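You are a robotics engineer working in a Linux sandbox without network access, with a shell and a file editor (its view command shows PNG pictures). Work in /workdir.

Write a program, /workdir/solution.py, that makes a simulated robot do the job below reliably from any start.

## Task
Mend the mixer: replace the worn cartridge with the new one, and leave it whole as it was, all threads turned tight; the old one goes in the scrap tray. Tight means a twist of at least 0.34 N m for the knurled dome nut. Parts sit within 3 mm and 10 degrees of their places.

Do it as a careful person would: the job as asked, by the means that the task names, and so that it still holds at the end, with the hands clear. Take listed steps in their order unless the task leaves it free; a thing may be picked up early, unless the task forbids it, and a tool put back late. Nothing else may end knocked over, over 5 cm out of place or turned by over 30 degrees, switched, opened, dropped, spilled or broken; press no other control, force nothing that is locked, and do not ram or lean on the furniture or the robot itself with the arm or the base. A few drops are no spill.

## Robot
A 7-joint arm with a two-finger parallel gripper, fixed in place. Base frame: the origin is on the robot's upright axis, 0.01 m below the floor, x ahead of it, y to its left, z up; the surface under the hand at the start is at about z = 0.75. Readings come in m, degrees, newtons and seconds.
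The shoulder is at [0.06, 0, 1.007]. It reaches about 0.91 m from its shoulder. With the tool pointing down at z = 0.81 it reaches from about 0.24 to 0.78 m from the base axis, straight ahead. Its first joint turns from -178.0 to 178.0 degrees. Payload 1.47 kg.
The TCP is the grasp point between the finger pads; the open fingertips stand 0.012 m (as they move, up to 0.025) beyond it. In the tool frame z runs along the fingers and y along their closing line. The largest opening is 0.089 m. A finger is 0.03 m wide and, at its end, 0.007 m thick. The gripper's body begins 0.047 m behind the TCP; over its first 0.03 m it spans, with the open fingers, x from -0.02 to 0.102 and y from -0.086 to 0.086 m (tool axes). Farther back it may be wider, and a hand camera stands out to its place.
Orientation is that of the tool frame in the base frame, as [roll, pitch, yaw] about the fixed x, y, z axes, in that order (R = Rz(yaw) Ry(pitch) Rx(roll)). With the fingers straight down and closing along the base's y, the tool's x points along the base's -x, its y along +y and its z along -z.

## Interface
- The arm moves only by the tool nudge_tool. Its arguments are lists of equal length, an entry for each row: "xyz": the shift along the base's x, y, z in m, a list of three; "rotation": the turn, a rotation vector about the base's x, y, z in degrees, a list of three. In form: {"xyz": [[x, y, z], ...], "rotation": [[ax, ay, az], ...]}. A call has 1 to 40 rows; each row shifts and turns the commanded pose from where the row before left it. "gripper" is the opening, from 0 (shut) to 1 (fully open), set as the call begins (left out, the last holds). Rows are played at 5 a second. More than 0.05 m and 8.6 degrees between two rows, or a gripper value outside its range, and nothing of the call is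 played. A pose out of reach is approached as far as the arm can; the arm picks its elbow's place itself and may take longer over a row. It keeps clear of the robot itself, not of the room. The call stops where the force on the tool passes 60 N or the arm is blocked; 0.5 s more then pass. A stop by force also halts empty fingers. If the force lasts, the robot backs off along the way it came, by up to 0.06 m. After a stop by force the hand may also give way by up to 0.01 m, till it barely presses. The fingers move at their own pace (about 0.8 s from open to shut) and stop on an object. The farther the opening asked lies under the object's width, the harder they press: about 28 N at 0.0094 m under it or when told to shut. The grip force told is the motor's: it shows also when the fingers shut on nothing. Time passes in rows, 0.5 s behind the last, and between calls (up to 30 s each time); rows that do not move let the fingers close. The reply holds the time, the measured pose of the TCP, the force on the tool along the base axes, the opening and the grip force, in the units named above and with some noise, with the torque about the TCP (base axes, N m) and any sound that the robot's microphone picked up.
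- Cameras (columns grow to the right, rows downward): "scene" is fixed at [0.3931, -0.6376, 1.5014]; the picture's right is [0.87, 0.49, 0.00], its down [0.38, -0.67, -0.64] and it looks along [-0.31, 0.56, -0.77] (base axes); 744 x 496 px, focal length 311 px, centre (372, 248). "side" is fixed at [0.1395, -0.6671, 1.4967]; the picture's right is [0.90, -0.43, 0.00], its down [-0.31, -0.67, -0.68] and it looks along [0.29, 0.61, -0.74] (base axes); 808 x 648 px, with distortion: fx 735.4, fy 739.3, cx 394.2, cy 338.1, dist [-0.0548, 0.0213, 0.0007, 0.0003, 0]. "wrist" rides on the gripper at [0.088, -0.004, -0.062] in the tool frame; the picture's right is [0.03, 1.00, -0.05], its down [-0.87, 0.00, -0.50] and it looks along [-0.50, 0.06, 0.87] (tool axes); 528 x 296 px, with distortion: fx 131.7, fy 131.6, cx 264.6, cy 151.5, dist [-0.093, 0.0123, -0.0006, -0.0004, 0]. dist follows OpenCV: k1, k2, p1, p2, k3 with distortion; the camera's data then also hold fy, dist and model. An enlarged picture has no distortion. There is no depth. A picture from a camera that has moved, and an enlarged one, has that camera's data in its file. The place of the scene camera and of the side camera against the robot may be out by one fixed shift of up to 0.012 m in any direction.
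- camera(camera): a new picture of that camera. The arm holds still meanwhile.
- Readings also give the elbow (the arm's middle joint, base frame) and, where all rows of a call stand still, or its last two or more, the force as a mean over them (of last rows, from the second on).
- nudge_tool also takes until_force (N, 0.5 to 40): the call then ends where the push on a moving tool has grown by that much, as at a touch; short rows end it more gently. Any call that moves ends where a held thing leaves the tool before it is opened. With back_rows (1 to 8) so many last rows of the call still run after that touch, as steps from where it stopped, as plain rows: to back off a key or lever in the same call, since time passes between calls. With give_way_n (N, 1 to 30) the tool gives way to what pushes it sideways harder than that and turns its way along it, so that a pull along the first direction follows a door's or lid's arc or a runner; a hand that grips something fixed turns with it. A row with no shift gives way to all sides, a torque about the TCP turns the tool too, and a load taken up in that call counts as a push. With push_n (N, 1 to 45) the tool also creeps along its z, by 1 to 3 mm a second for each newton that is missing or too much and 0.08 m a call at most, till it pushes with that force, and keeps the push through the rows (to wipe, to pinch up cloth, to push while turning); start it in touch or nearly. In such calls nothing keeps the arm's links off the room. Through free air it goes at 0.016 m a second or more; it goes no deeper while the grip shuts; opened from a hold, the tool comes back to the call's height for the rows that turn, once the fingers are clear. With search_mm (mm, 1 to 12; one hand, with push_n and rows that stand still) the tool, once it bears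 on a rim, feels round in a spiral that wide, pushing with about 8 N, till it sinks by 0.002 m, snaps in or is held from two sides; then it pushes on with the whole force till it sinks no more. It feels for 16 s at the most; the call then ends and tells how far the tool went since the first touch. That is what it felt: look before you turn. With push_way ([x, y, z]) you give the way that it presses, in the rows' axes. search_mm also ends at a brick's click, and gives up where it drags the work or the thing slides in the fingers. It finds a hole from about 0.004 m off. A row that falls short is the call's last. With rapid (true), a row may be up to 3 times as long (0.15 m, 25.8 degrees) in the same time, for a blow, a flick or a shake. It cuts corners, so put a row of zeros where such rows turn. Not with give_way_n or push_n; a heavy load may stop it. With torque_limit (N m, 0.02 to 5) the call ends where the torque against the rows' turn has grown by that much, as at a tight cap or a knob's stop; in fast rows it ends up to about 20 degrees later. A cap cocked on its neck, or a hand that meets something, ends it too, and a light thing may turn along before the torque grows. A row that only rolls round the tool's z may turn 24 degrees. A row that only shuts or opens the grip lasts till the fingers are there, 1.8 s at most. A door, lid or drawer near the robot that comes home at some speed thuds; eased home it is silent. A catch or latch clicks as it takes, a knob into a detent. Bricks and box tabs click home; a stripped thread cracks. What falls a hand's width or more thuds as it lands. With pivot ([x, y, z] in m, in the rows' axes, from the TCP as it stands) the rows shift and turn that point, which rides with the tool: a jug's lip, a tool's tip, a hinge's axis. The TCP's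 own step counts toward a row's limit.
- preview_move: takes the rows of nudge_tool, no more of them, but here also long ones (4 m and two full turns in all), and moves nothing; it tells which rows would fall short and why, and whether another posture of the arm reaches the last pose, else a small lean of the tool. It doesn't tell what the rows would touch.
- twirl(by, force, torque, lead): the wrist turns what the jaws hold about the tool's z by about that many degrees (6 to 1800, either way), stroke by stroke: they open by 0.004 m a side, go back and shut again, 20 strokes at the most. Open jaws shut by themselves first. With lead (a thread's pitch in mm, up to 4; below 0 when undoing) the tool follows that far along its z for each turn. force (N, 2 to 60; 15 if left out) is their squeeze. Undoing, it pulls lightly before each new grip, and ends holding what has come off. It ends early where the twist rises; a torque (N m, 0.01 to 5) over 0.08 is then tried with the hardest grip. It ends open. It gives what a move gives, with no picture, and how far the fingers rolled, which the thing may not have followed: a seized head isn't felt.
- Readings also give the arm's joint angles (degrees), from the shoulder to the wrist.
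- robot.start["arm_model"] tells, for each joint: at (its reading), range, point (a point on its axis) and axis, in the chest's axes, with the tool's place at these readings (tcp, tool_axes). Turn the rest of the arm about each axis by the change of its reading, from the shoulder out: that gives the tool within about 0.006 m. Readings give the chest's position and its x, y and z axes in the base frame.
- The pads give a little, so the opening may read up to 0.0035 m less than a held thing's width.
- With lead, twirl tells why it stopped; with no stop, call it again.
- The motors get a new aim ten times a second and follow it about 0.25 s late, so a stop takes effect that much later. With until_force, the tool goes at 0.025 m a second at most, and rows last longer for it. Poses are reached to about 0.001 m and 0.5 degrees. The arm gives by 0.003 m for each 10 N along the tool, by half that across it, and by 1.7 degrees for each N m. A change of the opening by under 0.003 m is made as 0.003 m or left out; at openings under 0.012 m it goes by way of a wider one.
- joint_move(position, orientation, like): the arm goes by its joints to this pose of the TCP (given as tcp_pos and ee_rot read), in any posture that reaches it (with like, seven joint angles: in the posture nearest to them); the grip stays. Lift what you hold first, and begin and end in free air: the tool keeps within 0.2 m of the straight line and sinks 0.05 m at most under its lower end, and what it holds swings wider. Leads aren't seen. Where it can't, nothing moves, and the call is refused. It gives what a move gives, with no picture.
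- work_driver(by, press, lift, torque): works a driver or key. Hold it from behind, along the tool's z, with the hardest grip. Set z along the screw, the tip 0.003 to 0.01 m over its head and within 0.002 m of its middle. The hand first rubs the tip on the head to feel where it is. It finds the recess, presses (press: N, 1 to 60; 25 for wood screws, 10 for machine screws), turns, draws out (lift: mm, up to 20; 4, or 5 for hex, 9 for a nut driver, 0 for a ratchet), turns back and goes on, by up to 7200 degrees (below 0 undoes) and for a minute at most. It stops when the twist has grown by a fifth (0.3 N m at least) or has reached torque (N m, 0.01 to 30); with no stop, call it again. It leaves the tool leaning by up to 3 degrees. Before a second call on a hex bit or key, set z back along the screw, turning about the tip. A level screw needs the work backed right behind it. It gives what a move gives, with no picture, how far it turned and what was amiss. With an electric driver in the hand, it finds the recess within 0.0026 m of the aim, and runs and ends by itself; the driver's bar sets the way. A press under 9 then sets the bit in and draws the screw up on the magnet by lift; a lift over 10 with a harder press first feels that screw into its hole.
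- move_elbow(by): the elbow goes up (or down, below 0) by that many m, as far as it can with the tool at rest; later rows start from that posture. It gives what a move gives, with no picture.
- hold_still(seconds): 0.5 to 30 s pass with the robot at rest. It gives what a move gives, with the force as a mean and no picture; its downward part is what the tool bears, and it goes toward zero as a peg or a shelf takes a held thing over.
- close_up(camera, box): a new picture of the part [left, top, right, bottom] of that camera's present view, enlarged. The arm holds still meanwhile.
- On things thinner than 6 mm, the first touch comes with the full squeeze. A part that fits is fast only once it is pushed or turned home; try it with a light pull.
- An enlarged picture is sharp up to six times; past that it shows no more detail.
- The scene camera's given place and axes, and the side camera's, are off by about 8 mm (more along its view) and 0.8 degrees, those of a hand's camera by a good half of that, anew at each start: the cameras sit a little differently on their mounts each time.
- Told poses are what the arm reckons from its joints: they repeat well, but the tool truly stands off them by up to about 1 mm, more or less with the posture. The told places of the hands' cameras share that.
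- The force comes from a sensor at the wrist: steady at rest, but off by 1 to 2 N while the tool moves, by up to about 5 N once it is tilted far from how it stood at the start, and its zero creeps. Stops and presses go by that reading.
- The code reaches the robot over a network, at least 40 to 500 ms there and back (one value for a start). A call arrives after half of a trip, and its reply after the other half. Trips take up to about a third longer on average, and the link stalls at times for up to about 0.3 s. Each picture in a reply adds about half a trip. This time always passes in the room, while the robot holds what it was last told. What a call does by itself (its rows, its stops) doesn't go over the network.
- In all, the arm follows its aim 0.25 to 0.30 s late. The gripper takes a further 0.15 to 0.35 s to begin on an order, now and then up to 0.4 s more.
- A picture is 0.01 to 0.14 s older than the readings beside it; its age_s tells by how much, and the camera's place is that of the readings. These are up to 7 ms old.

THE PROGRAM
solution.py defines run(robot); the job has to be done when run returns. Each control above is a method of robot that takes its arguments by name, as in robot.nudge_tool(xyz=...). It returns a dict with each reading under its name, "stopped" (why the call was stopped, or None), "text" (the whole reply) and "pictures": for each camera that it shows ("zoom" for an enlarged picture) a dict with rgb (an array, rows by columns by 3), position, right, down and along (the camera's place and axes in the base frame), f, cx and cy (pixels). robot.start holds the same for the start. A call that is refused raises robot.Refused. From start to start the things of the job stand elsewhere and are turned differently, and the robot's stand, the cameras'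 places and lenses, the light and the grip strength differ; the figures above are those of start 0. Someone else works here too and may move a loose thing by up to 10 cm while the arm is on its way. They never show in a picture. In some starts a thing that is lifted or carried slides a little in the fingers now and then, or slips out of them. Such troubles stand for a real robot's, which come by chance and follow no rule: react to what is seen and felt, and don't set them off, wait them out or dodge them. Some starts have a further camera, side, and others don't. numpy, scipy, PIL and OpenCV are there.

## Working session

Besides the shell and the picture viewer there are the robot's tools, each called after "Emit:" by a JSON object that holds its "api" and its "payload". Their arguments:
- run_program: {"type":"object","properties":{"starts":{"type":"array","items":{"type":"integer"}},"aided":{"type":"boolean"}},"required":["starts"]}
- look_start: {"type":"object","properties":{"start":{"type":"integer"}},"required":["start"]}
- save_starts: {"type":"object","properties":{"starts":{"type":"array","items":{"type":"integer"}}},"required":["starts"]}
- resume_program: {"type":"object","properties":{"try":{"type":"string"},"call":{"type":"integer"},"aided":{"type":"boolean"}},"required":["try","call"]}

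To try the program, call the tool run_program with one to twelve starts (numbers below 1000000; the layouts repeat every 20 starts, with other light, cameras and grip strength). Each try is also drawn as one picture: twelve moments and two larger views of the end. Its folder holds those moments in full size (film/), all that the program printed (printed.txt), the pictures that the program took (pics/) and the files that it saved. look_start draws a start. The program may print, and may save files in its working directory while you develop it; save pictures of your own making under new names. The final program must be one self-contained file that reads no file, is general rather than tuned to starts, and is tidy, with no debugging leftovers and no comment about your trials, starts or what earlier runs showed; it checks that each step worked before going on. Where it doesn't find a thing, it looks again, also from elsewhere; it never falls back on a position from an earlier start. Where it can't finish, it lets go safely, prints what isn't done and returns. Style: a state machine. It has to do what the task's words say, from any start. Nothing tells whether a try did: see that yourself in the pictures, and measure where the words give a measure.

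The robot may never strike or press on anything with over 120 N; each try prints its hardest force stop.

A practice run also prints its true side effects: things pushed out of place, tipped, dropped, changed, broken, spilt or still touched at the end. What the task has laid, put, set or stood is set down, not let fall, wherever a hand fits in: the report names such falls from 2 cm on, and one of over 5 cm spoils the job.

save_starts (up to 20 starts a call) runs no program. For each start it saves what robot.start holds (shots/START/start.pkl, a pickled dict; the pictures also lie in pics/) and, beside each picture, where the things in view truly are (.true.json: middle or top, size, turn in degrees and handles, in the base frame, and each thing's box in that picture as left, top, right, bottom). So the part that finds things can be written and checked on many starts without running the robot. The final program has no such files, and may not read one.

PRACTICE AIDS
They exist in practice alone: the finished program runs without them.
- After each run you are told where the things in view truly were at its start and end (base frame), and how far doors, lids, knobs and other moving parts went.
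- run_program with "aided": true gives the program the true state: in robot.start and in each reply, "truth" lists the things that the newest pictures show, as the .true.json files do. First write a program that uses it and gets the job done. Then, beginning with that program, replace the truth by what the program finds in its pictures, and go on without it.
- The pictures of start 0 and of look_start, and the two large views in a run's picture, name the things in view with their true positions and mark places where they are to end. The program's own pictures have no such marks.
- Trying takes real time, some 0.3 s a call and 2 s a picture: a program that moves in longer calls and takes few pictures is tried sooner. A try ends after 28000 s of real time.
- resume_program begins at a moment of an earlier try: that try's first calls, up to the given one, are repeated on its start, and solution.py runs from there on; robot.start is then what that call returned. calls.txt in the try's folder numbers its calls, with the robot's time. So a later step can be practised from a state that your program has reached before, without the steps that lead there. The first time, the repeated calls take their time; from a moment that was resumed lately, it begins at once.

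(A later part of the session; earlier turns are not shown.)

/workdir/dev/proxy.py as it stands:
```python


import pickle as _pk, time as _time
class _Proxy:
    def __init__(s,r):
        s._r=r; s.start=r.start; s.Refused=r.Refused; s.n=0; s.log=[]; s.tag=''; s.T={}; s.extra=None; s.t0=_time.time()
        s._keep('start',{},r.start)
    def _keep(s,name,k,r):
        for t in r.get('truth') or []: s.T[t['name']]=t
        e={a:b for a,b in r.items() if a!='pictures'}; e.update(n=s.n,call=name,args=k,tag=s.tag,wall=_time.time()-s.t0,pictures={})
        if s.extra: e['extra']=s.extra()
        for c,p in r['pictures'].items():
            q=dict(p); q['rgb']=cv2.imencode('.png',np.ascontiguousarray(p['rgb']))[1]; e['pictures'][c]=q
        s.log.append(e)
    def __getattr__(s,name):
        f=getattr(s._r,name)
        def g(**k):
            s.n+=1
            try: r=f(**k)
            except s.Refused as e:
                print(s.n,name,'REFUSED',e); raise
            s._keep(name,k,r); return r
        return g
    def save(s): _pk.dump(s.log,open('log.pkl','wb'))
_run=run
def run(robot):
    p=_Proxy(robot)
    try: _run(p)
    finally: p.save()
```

```bash
cd /workdir && cat mk.sh && wc -l src/*.py && cat src/1_base.py src/2_arm.py
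```

```text
#!/bin/sh
# mk.sh [extra files]: dev build with spy + proxy;  mk.sh final: plain build
cd /workdir
if [ "$1" = final ]; then cat src/*.py > solution.py; else cat src/*.py "$@" dev/spy.py dev/proxy.py > solution.py; fi
python3 -c "import solution" && python3 -m pyflakes solution.py 2>/dev/null; wc -l src/*.py | tail -1
  135 src/1_base.py
  159 src/2_arm.py
  121 src/3_view.py
  145 src/4_shape.py
   44 src/5_table.py
  369 src/6_bench.py
  283 src/7_repair.py
 1256 total
"""Mends a mixer tap: lever and nut off, worn cartridge to the scrap tray, new one in, nut and lever back on."""

import itertools
import math
from collections import Counter
from dataclasses import dataclass

import cv2
import numpy as np
from scipy import ndimage, optimize
from scipy.spatial import ConvexHull
from scipy.spatial.transform import Rotation

UP = np.array([0.0, 0.0, 1.0])
SHOULDER = np.array([0.06, 0.0, 1.007])
ARM_LENGTH = 0.71
HAND_LENGTH = 0.247
FULL_GAP = 0.0888
WRIST_RANGE = 135.0
TABLE_HEIGHT = 0.745

DOT_SPACING = 0.008
CAP_TOP = 0.1472
STEM_TOP = 0.1369
KNURL_TOP = 0.1067
CARTRIDGE_SEAT, NUT_SEAT, LEVER_SEAT = 68.7, 85.0, 118.7
THREAD_PITCH = 0.0015
TIGHT = 0.34

# The hand's turn and its offset from the lever's cap for each picture that measures the mixer.
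LOOKOUTS = [(0, 0.0, 0.0, 0.14), (0, -0.08, 0.0, 0.12), (0, -0.02, 0.06, 0.055), (0, -0.02, -0.06, 0.05),
            (110, 0.0, 0.0, 0.05), (-110, 0.0, 0.0, 0.05), (0, 0.0, 0.0, 0.045)]

GOOD_MATCH = 0.27
LEVEL = np.eye(6)[[0, 1, 5]]
UPRIGHT = np.eye(6)[[0, 1, 2, 5]]
FREE = np.diag([1.0, 1.0, 1.0, 2.0, 2.0, 2.0])


class Setback(Exception):
    """A step did not work, and may be tried again."""


def require(condition, complaint):
    if not condition:
        raise Setback(complaint)


def wrap(angle):
    return (angle + 180.0) % 360.0 - 180.0


def turn(axes, *angles):
    return Rotation.from_euler(axes, angles if len(axes) > 1 else angles[0], degrees=True).as_matrix()


def twist(vector):
    return Rotation.from_rotvec(vector, degrees=True).as_matrix()


def unit(vectors):
    return vectors / (np.linalg.norm(vectors, axis=-1, keepdims=True) + 1e-12)


def bearing(vector):
    return math.degrees(math.atan2(vector[1], vector[0]))


def towards(heading):
    return turn("z", heading)[:, 0]


def apart(a, b):
    """The level distance between points."""
    return np.linalg.norm((a - b)[..., :2], axis=-1)


def azimuth(point):
    return bearing(point - SHOULDER)


def at_height(point, z):
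    return np.array([point[0], point[1], z])


def polar(angle, radius, z):
    return at_height(SHOULDER, z) + radius * towards(angle)


def square(half, cell):
    """A level grid of shifts."""
    steps = np.arange(-half, half + cell / 2, cell)
    return np.stack(np.meshgrid(steps, steps, [0.0], indexing="ij"), -1)[:, :, 0]


def fingers_down(heading, pitch=0.0, roll=0.0):
    """Tool axes with the fingers down and the camera's side towards the heading."""
    return turn("z", heading) @ np.diag([1.0, -1.0, -1.0]) @ turn("yx", pitch, roll)


def tip_length(gap):
    """How far the fingertips stand beyond the TCP at this opening."""
    return float(np.interp(gap, [0.0, 0.02, 0.034, 0.05, 0.07, FULL_GAP],
                           [0.0244, 0.0246, 0.0240, 0.0223, 0.0181, 0.0117]))


@dataclass
class Pose:
    """A place and axes; for a thing that was seen, also how well its outline matched."""
    p: np.ndarray
    R: np.ndarray
    match: float = 0.0

    def place(self, points):
        return self.p + points @ self.R.T

    def own(self, points):
        return (points - self.p) @ self.R

    def shifted(self, by):
        return Pose(self.p + by, self.R)

    def inverse(self):
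        return Pose(-self.p @ self.R, self.R.T)

    def __matmul__(self, other):
        return Pose(self.place(other.p), self.R @ other.R)

    @property
    def heading(self):
        return bearing(self.R[:, 0])


def best_of(poses):
    return max(poses, key=lambda pose: pose.match)


def overreach(hand):
    """By how much a pose of the hand lies farther out than the arm reaches."""
    wrist = hand.p - HAND_LENGTH * hand.R[:, 2]
    return apart(wrist, SHOULDER) - math.sqrt(ARM_LENGTH ** 2 - (wrist[2] - SHOULDER[2]) ** 2)


def facing(hand):
    """The heading of a hand, whatever its lean."""
    return bearing([hand.R[0, 0] - hand.R[1, 1], hand.R[1, 0] + hand.R[0, 1]])


def feasible(hand):
    wrist = hand.p - HAND_LENGTH * hand.R[:, 2]
    turned = abs(wrap(facing(hand) - azimuth(wrist)))
    return overreach(hand) < 0 and apart(wrist, SHOULDER) > 0.2 and turned < WRIST_RANGE + 10


def clearance(hand, gap, obstacles):
    """The distance from the fingers, the gripper and the wrist to the nearest of some points; below 0 inside."""
    points = hand.own(obstacles[apart(obstacles, hand.p) < 0.3])[:, None]
    middles = [[0.0, 0.0, -0.012], [0.042, 0.0, -0.077], [0.0, 0.0, -0.19]]
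    halves = [[0.015, gap / 2 + 0.015, 0.035], [0.064, 0.086, 0.03], [0.05, 0.06, 0.11]]
    return np.min((np.abs(points - middles) - halves).max(-1), initial=1.0)


def way(start, end, step=0.04):
    """Poses along a straight line, kept within reach and never turning the wrist through its end."""
    angles = []
    for hand in (start, end):
        heading = facing(hand)
        lean = Rotation.from_matrix(fingers_down(heading).T @ hand.R).as_rotvec(degrees=True)
        angles.append(np.r_[azimuth(hand.p) + wrap(heading - azimuth(hand.p)), lean])
    span = angles[1] - angles[0]
    rows = max(np.linalg.norm(end.p - start.p) / step, (abs(span[0]) + np.linalg.norm(span[1:])) / 8.2, 1)
    nearest = min(0.33, apart(start.p, SHOULDER), apart(end.p, SHOULDER))
    poses = []
    for share in np.linspace(0, 1, math.ceil(rows) + 1)[1:]:
        p, angle = start.p + share * (end.p - start.p), angles[0] + share * span
        hand = Pose(p, fingers_down(angle[0]) @ twist(angle[1:]))
        outward = max(nearest - apart(p, SHOULDER), 0) - max(overreach(hand), 0)
        poses.append(hand.shifted(outward * towards(azimuth(p))))
    longest = np.linalg.norm(np.diff([hand.p for hand in [start] + poses], axis=0), axis=1).max()
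    return poses if longest < 0.049 or step < 0.01 else way(start, end, 0.7 * step)


class Arm:
    """Absolute moves, grips and presses on top of nudge_tool.

    hand is the measured pose, spot the one it is meant to have, aim the one that it is told.
    """

    def __init__(self, robot):
        self.robot, self.model = robot, robot.start["arm_model"]
        self.sounds = []
        self.holding = 0.0
        self.zero = np.zeros(6)
        self._read(robot.start)
        self.aim = self.spot = self.hand

    def _read(self, reply):
        self.hand = Pose(np.array(reply["tcp_pos"], float), turn("xyz", *reply["ee_rot"]))
        self.gap, self.joints = reply["finger_gap"], reply["joint angles"]
        self.load = np.r_[reply.get("mean force", reply["contact_force"]), reply["wrist_torque"]] - self.zero
        self.stopped = reply["stopped"] or next((key for key in reply if key.startswith("out of reach")), "")
        if reply.get("heard"):
            self.sounds.append(str(reply["heard"]))

    def _play(self, poses, settle=2, **options):
        """Plays the poses; False if the touch or twist that was asked for ended them early."""
        poses = poses + poses[-1:] * settle
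        for first in range(0, len(poses), 40):
            xyz, rotation = [], []
            for pose in poses[first:first + 40]:
                xyz.append(np.round(pose.p - self.aim.p, 4).tolist())
                rotation.append(Rotation.from_matrix(pose.R @ self.aim.R.T).as_rotvec(degrees=True).round(2).tolist())
                self.aim = Pose(self.aim.p + xyz[-1], twist(rotation[-1]) @ self.aim.R)
            self._read(self.robot.nudge_tool(xyz=xyz, rotation=rotation, **options))
            if self.stopped:
                self.aim = self.spot = Pose(self.hand.p, self.aim.R if "row's line" in self.stopped else self.hand.R)
                break
        if self.holding and (self.gap < self.holding / 2 or "left the tool" in self.stopped):
            self.holding = 0.0
            raise Setback("it slipped out of the fingers")
        require(not self.stopped or "asked" in self.stopped, self.stopped)
        return not self.stopped

    def move(self, hand, step=0.04, **options):
        if np.linalg.norm(self.load[:3]) < 1.5:
            self.aim = Pose(self.hand.p, self.aim.R)
        poses = way(self.aim, hand, step)
        self.spot = poses[-1]
        return self._play(poses, **options)

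    def back_off(self, by):
        self.move(Pose(self.hand.p - by * self.spot.R[:, 2], self.spot.R), 0.015)

    def feel(self, hand, force=3.0):
        """Creeps from free air towards a pose; True if it touched something on the way."""
        self.zero, self.load = self.zero + self.load, np.zeros(6)
        return not self.move(hand, 0.0025, until_force=force)

    def swing(self, hand):
        """Goes by the joints to a pose, into the posture with the elbow up."""
        like = [azimuth(hand.p), 0, 0, 100, 0, 80, wrap(azimuth(hand.p) - hand.heading)]
        angles = Rotation.from_matrix(hand.R).as_euler("xyz", degrees=True)
        self._read(self.robot.joint_move(position=hand.p.tolist(), orientation=angles.tolist(), like=like))
        self.aim = self.spot = self.hand
        require(not self.stopped, self.stopped)

    @property
    def wrist(self):
        """How far the hand is turned from facing straight out."""
        return wrap(self.spot.heading - azimuth(self.spot.p))

    def roll(self, angle, rate=22.0, rise=0.0, settle=2, **options):
        """Turns about the tool's own axis, anticlockwise as seen from above."""
        self.spot = Pose(self.spot.p, self.spot.R @ turn("z", -angle))
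        return self._play([self.aim @ Pose(-share * rise * UP, turn("z", -share * angle))
                           for share in np.linspace(0, 1, int(abs(angle) / rate) + 2)[1:]], settle, **options)

    def rock(self):
        self._play([Pose(self.aim.p, self.aim.R @ turn("z", angle)) for angle in (3, 3, -3, -3, 0, 0)])

    def rest(self):
        self._play([self.aim], 0)

    def grip(self, gap):
        self.holding = 0.0
        self._play([self.aim], gripper=min(1.0, gap / FULL_GAP))

    def clasp(self, width):
        self.grip(0.0)
        require(max(0.85 * width - 0.004, 0.001) < self.gap < width + 0.005, "the fingers did not shut on it")
        self.holding = self.gap

    def _give(self):
        """How far the hand shifts and turns for each newton that pushes it up."""
        points, axes = np.array(self.model["point"] + [self.model["tcp"]]), np.array(self.model["axis"])
        for i, angle in enumerate(np.subtract(self.joints, self.model["at"])):
            R = twist(axes[i] * angle)
            points[i + 1:] = (points[i + 1:] - points[i]) @ R.T + points[i]
            axes[i + 1:] = axes[i + 1:] @ R.T
        shifts = np.cross(axes, points[-1] - points[:-1])
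        bends = 0.0011 * shifts[:, 2]
        return bends @ shifts + 0.0003 * UP, np.degrees(bends @ axes)

    def lean(self, force):
        """One step towards bearing down with a force, aiming off sideways by as much as the arm gives."""
        shift, tilt = self._give()
        more = np.clip(force - self.load[2], -8, 8)
        load = self.load[2] + more / 2
        aim = at_height(self.spot.p - load * shift, self.aim.p[2] - more * shift[2])
        self._play(way(self.aim, Pose(aim, twist(-load * tilt) @ self.spot.R), 0.002), 3)
        return abs(more) < 1.5

    def press(self, force):
        return any(self.lean(force) for _ in range(25))
```

```bash
cd /workdir && cat src/6_bench.py
```

```text
@dataclass(eq=False)
class Thing:
    name: str
    shape: Shape
    pose: Pose = None

    @property
    def middle(self):
        return self.pose.place(self.shape.middle)


@dataclass(eq=False)
class Part(Thing):
    """A part of the mixer; heights are along its axis, from its foot."""
    seat: float = 0.0     # height of its foot over the table when it is home
    tips: float = 0.0     # how far down the fingertips come when it stands
    width: float = 0.0    # its width there
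    waist: float = 0.0    # where it is gripped when it has fallen over
    girth: float = 0.0    # its width there
    turns: tuple = ()     # headings of the hand, from its own, in which it can be gripped
    rests: tuple = ()     # axes with which it can lie

    def grasp(self, angle):
        """The hand's pose, in the part's own axes, when it grips it from above."""
        return Pose((self.tips + tip_length(self.width)) * UP, fingers_down(angle))


def spun(step, *tilts, span=360):
    return tuple(turn("z", heading) @ tilt for tilt in tilts for heading in range(0, span, step))


class Bench:
    """Knows where the things on the table are, looks for them and carries them about."""

    def __init__(self, arm, camera, mixer, scale, table):
        self.arm, self.camera, self.scale, self.table = arm, camera, scale, table
        upright = np.eye(3)
        self.lever = Part("lever", Shape(lever_solids(), scale), None,
                          *np.array([LEVER_SEAT, 2, 42, 0, 42]) * scale / 1000, (0, 180),
                          spun(8, upright, turn("xy", 90, -7), turn("xy", -90, -7), turn("xy", 180, 3)))
        self.nut = Part("nut", Shape(nut_solids(), scale), None,
                        *np.array([NUT_SEAT, 2.5, 52, 12, 52]) * scale / 1000, tuple(range(0, 360, 20)),
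                        (upright, turn("x", 180)) + spun(12, turn("y", 90)))
        self.worn, self.new = (Part(name, Shape(cartridge_solids(), scale), None,
                                    *np.array([CARTRIDGE_SEAT, 48, 9, 20, 35]) * scale / 1000, (0, 90, 180, 270),
                                    spun(15, upright, span=90) + spun(10, turn("y", 90)))
                               for name in ("worn cartridge", "new cartridge"))
        layers = [cartridge_solids(CARTRIDGE_SEAT), nut_solids(NUT_SEAT), lever_solids(LEVER_SEAT)]
        self.stages = [Shape(sum(layers[:count], body_solids()), scale) for count in range(4)]
        self.fitted = {self.worn, self.nut, self.lever}
        self.mixer = Thing("mixer", self.stages[3], mixer)
        self.carried = self.held = self.righting = None
        self.foiled = []
        self.blue_places = table.patches(blueness, 0.035, 0.035)
        self.tray, *self.red_places = table.patches(redness, 0.11, 0.005)
        self.spares = None

    def attach(self, part):
        self.fitted.add(part)
        self.mixer.shape, part.pose = self.stages[len(self.fitted)], None

    def detach(self, part):
        self.fitted.remove(part)
        self.mixer.shape, part.pose = self.stages[len(self.fitted)], self.home(part)

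    def home(self, part):
        return self.mixer.pose.shifted(part.seat * UP)

    def others(self, but=None):
        return [part for part in (self.lever, self.nut, self.worn, self.new)
                if part.pose and part not in (but, self.carried)]

    def obstacles(self, but=None):
        spout = self.mixer.pose.place(along(np.array([-0.115, 0, 0.085]), 0.085 * UP, 0.01) * self.scale)
        things = [thing.pose.place(thing.shape.points[::7]) for thing in self.others(but) + [self.mixer]]
        return np.vstack([self.table.obstacles, spout] + things)

    def choose(self, hands, merits, gap, part):
        """The index of the best hand pose: within reach, clear of other things and not foiled before."""
        obstacles = self.obstacles(part)
        clear = np.array([clearance(hand, gap, obstacles) if feasible(hand) else -1.0 for hand in hands])
        foiled = np.array([sum(apart(hand.p, old.p) < 0.01 and np.trace(hand.R.T @ old.R) > 2.6 for old in self.foiled)
                           for hand in hands])
        best = np.argmax(np.minimum(clear, 0.025) + 3 * np.minimum(clear, 0.008) - 0.04 * foiled + merits)
        require(clear[best] > -1.0, f"the {part.name} is out of reach")
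        return best

    def hover(self, place, R=None):
        """Rises, then goes over a place at a height that clears everything on the way."""
        R = fingers_down(azimuth(place)) if R is None else R
        here, obstacles = self.arm.spot, self.obstacles()
        for z in self.table.z + CAP_TOP * self.scale + np.arange(0.055, 0.17, 0.02):
            start, end = Pose(at_height(here.p, z), here.R), Pose(at_height(place, z), R)
            if min(clearance(hand, self.arm.gap, obstacles) for hand in way(start, end)) > 0.012:
                break
        if z > self.arm.hand.p[2] + 0.005:
            self.arm.move(start, 0.03)
        self.arm.move(end)

    def look(self, thing, point, radius):
        """A close view for a thing, which knows what the mixer and the carried part hide."""
        if self.carried:
            self.carried.pose = self.arm.hand @ self.held
        return self.camera.close(point, radius, [(other.shape, other.pose) for other in (self.mixer, self.carried)
                                                 if other not in (thing, None)])

    def search(self, hints):
        """Places to look at: the hints, then the rest of the table, the nearest first."""
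        places = at_height(hints[0], self.table.z) + square(0.66, 0.11).reshape(-1, 3)
        high = self.table.obstacles[self.table.obstacles[:, 2] > self.table.z + 0.15]
        return [at_height(hint, self.table.z) for hint in hints] + [
            place for place in places[np.argsort(apart(places, hints[0]))[1:]]
            if 0.27 < apart(place, SHOULDER) < 0.76 and abs(azimuth(place) - azimuth(self.mixer.pose.p)) < 80
            and not (apart(high, place) < 0.01).any()]

    def find_mixer(self, angle=0.0):
        """Finds where the mixer now stands, and ends over it with the hand turned by an angle from its heading."""
        mixer, shape = self.mixer, self.mixer.shape
        guesses = [turn("z", mixer.pose.heading + off) for off in range(-48, 49, 4)]
        for place in self.search([mixer.pose.p]):
            pose = Pose(place, mixer.pose.R)
            for _ in range(3):
                self.hover(pose.p, fingers_down(pose.heading + angle))
                view = self.look(mixer, pose.p + 0.07 * UP, 0.095)
                found = shape.scan(view, [Pose(pose.p, R) for R in guesses], square(0.06, 0.003), 0.003)
                pose = best_of(shape.refine([view], guess, LEVEL) for guess in [pose] + found[:2])
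                if pose.match < GOOD_MATCH:
                    break
                if apart(pose.p, self.arm.hand.p) < 0.012 or overreach(Pose(at_height(pose.p, self.arm.hand.p[2]),
                                                                            self.arm.hand.R)) > 0:
                    mixer.pose = pose
                    return
        raise Setback("the mixer is nowhere to be seen")

    def find_tray(self):
        """Finds the middle of the red scrap tray."""
        for place in self.search([self.tray] + self.red_places):
            for _ in range(3):
                self.hover(place)
                places = place + 0.015 * UP + square(0.18, 0.003)
                red = redness(self.camera.close(place, 0.13).colours(places, 0.003))
                red = np.nan_to_num(red - np.nanmedian(red))
                smooth = ndimage.gaussian_filter(red, 5)
                patches, _ = ndimage.label(ndimage.binary_opening(ndimage.median_filter(red, 7) > 0.6 * smooth.max(),
                                                                  iterations=3))
                patch = places[patches == patches.flat[smooth.argmax()]]
                middle, sides, _ = cv2.minAreaRect(np.float32(1000 * patch[:, :2]))
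                last, place = place, at_height(np.array(middle) / 1000, self.table.z)
                if smooth.max() < 0.25 or max(sides) > 180 or apart(place, self.mixer.middle) < 0.08:
                    break
                if apart(place, last) < 0.015 and min(sides) > 85:
                    self.tray = place
                    return
        raise Setback("the scrap tray is nowhere to be seen")

    def find(self, part):
        """Finds where and how a part lies, on the table or on top of the mixer."""
        shape = part.shape
        if part in self.fitted:
            self.detach(part)
        if self.arm.gap < 0.06:
            self.hover(self.arm.spot.p, self.arm.spot.R)
            self.arm.grip(FULL_GAP)
        for place in self.search([part.middle] if part.pose else self.blue_places):
            self.hover(place)
            view = self.look(part, place + 0.02 * UP, shape.radius + 0.065)
            guesses = [shape.resting(place + 0.003 * UP, R) for R in part.rests]
            found = shape.scan(view, guesses, square(0.06, 0.003), 0.003)[:8]
            if apart(place, self.mixer.pose.p) < 0.08:
                heights = np.arange(0, 0.03, 0.002)[:, None] * UP
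                found += shape.scan(view, [self.home(part)], square(0.004, 0.002)[:, :, None] + heights, 0.002)
            found = [pose for pose in (shape.refine([view], guess, LEVEL) for guess in found) if pose.match > GOOD_MATCH]
            while found:
                middle = best_of(found).place(shape.middle)
                near = [apart(pose.place(shape.middle), middle) < 0.02 for pose in found]
                if self.examine(part, list(itertools.compress(found, near)), middle, view):
                    return
                found = [pose for pose, tried in zip(found, near) if not tried]
        raise Setback(f"the {part.name} is nowhere to be seen")

    def examine(self, part, guesses, middle, first):
        """Looks at what may be a part from two more sides, and notes its pose if it is."""
        shape, views = part.shape, [first]
        for heading in azimuth(middle) + np.array([-70, 70]):
            self.hover(middle + 0.025 * towards(heading), fingers_down(heading))
            views.append(self.look(part, middle, shape.radius + 0.02))
        sight = np.arange(-0.008, 0.03, 0.002)[:, None] * unit(first.eye.p - middle)
        pose = best_of(shape.refine(views, guess, FREE) for guess in shape.scan(views[1], guesses, sight, 0.002)[:3])
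        if pose.R[2, 2] > math.cos(math.radians(4)):
            pose = shape.refine(views, Pose(pose.p, turn("z", pose.heading)), UPRIGHT)
        patch = pose.place(shape.middle) + square(0.012, 0.003)
        blue = np.median(np.nan_to_num([blueness(view.colours(patch, 0.003)) for view in views])) > 0.2
        if pose.match < GOOD_MATCH or blue != (part is self.new):
            return False
        if part is self.new:
            rib = along(np.array([-18.9, 0, 16]), np.array([-18.9, 0, 33]), 2)[None] * shape.mm
            pose = max((Pose(pose.p, pose.R @ turn("z", angle), pose.match) for angle in part.turns), key=lambda trial: sum(
                np.nansum(np.exp(2 * redness(view.colours(trial.place(rib), 0.001)))) for view in views))
        part.pose = pose
        return True

    def approach(self, thing, hand, width):
        """Comes down round a thing with open fingers, looking on the way that it is still there."""
        self.hover(hand.p - 0.05 * hand.R[:, 2], hand.R)
        self.arm.grip(width + 0.022)
        self.arm.move(hand.shifted(-0.05 * hand.R[:, 2]), 0.025)
        view = self.look(thing, thing.middle, min(thing.shape.radius + 0.015, 0.095))
        pose = thing.shape.refine([view], thing.pose, LEVEL)
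        require(pose.match > 0.7 * GOOD_MATCH and apart(pose.p, thing.pose.p) < 0.004, f"the {thing.name} has moved")
        require(not self.arm.feel(hand, 4.0), "something is in the way of the fingers")

    def pull(self, part, height, patience=80):
        """Lifts the gripped part, never so hard that the mixer would follow, and rocks it where it sticks."""
        self.held = self.arm.hand.inverse() @ part.pose
        top = self.arm.hand.p[2] + height
        stuck = 0
        while self.arm.hand.p[2] < top or self.arm.load[2] < -2.5:
            if stuck > patience or self.arm.hand.p[2] > top + 0.012:
                self.arm.press(0.0)
                return False
            self.arm.lean(-min(6.0 + 0.08 * stuck, 9.5))
            if self.arm.load[2] < -4.0:
                stuck += 1
                self.arm.rock()
        self.carried, self.righting = part, fingers_down(0)
        return True

    def on_mixer(self, part):
        return apart(part.pose.p, self.mixer.pose.p) < 0.015 and part.pose.p[2] > self.table.z + 0.05

    def upright_grasps(self, part):
        """Ways to grip a standing part: (hand, width, axes in which to lay it with the hand facing out, merit)."""
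        for angle in part.turns:
            hand = part.pose @ part.grasp(angle)
            own = 0 if part is self.nut else angle
            awkward = abs(wrap(hand.heading - azimuth(hand.p))) / 3 + abs(wrap(own))
            yield hand, part.width, fingers_down(own), -0.0001 * awkward

    def fallen_grasps(self, part):
        """Ways to grip a fallen part; those that also turn it towards upright have more merit."""
        pose, top = part.pose, bearing(part.pose.R[:, 2])
        tilt = math.degrees(math.acos(max(pose.R[2, 2], -1)))
        if part is self.lever and tilt < 135:
            handle = pose.place(np.array([-50, 0, 26.3]) * part.shape.mm) + (tip_length(0) - 0.009) * UP
            for side in (-1, 1):
                yield Pose(handle, fingers_down(top + 90 * side)), 0.006, fingers_down(0, 0, -50 * side), 0.0
            return
        if tilt < 150:
            headings = [top]
        else:
            headings = pose.heading + np.array([-90, 90] if part is self.lever else part.turns)
        tilt = min(tilt, 90)
        for heading in headings:
            for about, pitch, more in ((0, -0.31 * tilt, tilt), (0, 0, 0), (180, 0, 0)):
                R = fingers_down(heading + about, pitch)
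                hand = Pose(pose.place(part.waist * UP) + (0.01 - tip_length(part.girth)) * R[:, 2], R)
                awkward = abs(wrap(heading + about - azimuth(hand.p)))
                yield hand, part.girth, fingers_down(about, pitch + more), 0.03 * bool(more) - 0.00003 * awkward

    def pick_up(self, part):
        """Picks a part up as it lies, and notes how to lay it down so that it stands better."""
        self.find(part)
        standing = part.pose.R[2, 2] > 0.85
        hands, widths, lays, merits = zip(*(self.upright_grasps if standing else self.fallen_grasps)(part))
        best = self.choose(hands, merits, widths[0] + 0.022, part)
        if standing and part is self.nut:
            part.pose = hands[best] @ part.grasp(0).inverse()
        self.foiled.append(hands[best])
        self.approach(part, hands[best], widths[best])
        self.arm.clasp(widths[best])
        self.foiled.pop()
        require(self.pull(part, 0.025 if self.on_mixer(part) else 0.002), f"the {part.name} does not come up")
        self.righting = lays[best]

    def fetch(self, part):
        """Ends with a part upright in the hand, so turned that it can go onto the mixer."""
        for _ in range(6):
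            self.pick_up(part)
            if self.held.R[2, 2] < -0.98 and feasible(self.home(part) @ self.held.inverse()):
                return
            self.park()
        raise Setback(f"the {part.name} cannot be stood up")

    def lay(self, places, merits, R):
        """Sets the carried part down at the best of some places, with axes near R as seen facing out."""
        part, options = self.carried, []
        for (place, merit), off in itertools.product(zip(places, merits), range(-120, 121, 30)):
            pose = part.shape.resting(place, turn("z", azimuth(place) + off) @ R @ self.held.R)
            options.append((pose @ self.held.inverse(), merit - 0.0001 * abs(off)))
        hands, merits = zip(*options)
        gap = self.arm.gap + 0.022
        hand = hands[self.choose(hands, merits, gap, part)]
        self.hover(hand.p, hand.R)
        self.arm.move(hand.shifted(0.04 * UP), 0.025)
        if not self.arm.feel(hand.shifted(-0.01 * UP)):
            self.table.room[apart(self.table.places, hand.p) < 0.12] = 0.0
            raise Setback("there is no table under the hand")
        part.pose, self.carried = hand @ self.held, None
        self.arm.grip(gap)
        self.arm.back_off(0.05)

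    def park(self):
        """Sets the carried part down on bare table, behind the line from the spares to the scrap tray."""
        places, room = self.table.places[::5, ::5].reshape(-1, 3), self.table.room[::5, ::5].ravel()
        for middle, radius in [(part.middle, part.shape.radius) for part in self.others()] + [
                (self.mixer.middle, 0.11), (self.tray, 0.08)]:
            room = np.minimum(room, apart(places, middle) - radius)
        across, behind, _ = Pose(self.spares, turn("z", bearing(self.tray - self.spares))).own(places).T
        behind *= np.sign(azimuth(self.spares) - azimuth(self.tray))
        inside = np.min([behind, across + 0.05, apart(self.tray, self.spares) - across], 0) + 0.06
        stretch = np.maximum(np.abs(apart(places, SHOULDER) - 0.52) - 0.08, 0)
        merits = np.minimum(np.minimum(room, inside), 0.1) - 0.5 * stretch - 0.04 * apart(places, self.mixer.pose.p)
        best = np.argsort(-merits)[:60]
        self.lay(places[best], merits[best], self.righting)

    def check_hold(self):
        """Sees how far the carried part has slid down in the fingers."""
        shape, pose = self.carried.shape, self.arm.hand @ self.held
        view = self.look(self.carried, pose.place(shape.middle) - 0.005 * UP, shape.radius + 0.01)
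        pose = shape.scan(view, [pose], np.arange(-0.016, 0.002, 0.0005)[:, None] * UP, 0.001)[0]
        self.held = self.arm.hand.inverse() @ shape.refine([view], pose, FREE[[2]])

    def fit(self, part, within):
        """Lowers the carried part onto the mixer and feels about until it sinks to within a height of its seat."""
        self.find_mixer(self.held.inverse().heading)
        home = self.home(part)
        tries = [np.zeros(3)] + [radius * towards(home.heading + 180 * i + 360 * (i // 2) / count)
                                 for radius, count in ((0.0017, 6), (0.0034, 10)) for i in range(count)]
        for off in tries:
            hand = home.shifted(off) @ self.held.inverse()
            self.arm.move(Pose(at_height(hand.p, self.arm.hand.p[2]), hand.R))
            self.arm.feel(hand.shifted(-0.003 * UP), 4.0)
            self.check_hold()
            part.pose = self.arm.hand @ self.held
            if part.pose.p[2] < home.p[2] + within:
                self.carried = None
                return
            self.arm.back_off(0.004)
        raise Setback(f"the {part.name} does not go on")

    def push_home(self, top, snaps=lambda: False):
        """Presses on the mixer's axis with shut fingers, harder each time, until its top is down to a height."""
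        self.arm.back_off(0.03)
        self.hover(self.arm.spot.p, fingers_down(self.mixer.pose.heading))
        self.arm.grip(0.0)
        home = Pose(at_height(self.arm.spot.p, self.table.z + top * self.scale + tip_length(0)), self.arm.spot.R)
        require(self.arm.feel(home.shifted(-0.008 * UP)), "there is nothing to press on")
        require(abs(self.arm.hand.p[2] - home.p[2] - 0.008) < 0.011, "it does not stand at the right height")
        for force in (25, 40, 52):
            self.arm.press(force)
            self.arm.press(1.0)
            self.arm.back_off(0.005)
            self.arm.feel(home.shifted(-0.008 * UP))
            if snaps() or self.arm.hand.p[2] < home.p[2] + 0.0005:
                return
        require(self.arm.hand.p[2] < home.p[2] + 0.001, "it does not go home")

    def let_go(self):
        """Frees the hand after a setback: what it still carries is set down, and the open fingers back off."""
        if self.carried and self.arm.holding:
            self.park()
            return
        if self.carried:
            self.carried.pose = self.carried.shape.resting(at_height(self.arm.hand.p, self.table.z), np.eye(3))
            self.carried = None
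        self.arm.grip(self.arm.gap + 0.015)
        self.arm.back_off(np.clip(self.table.z + 0.2 - self.arm.hand.p[2], 0.0, 0.05))
```

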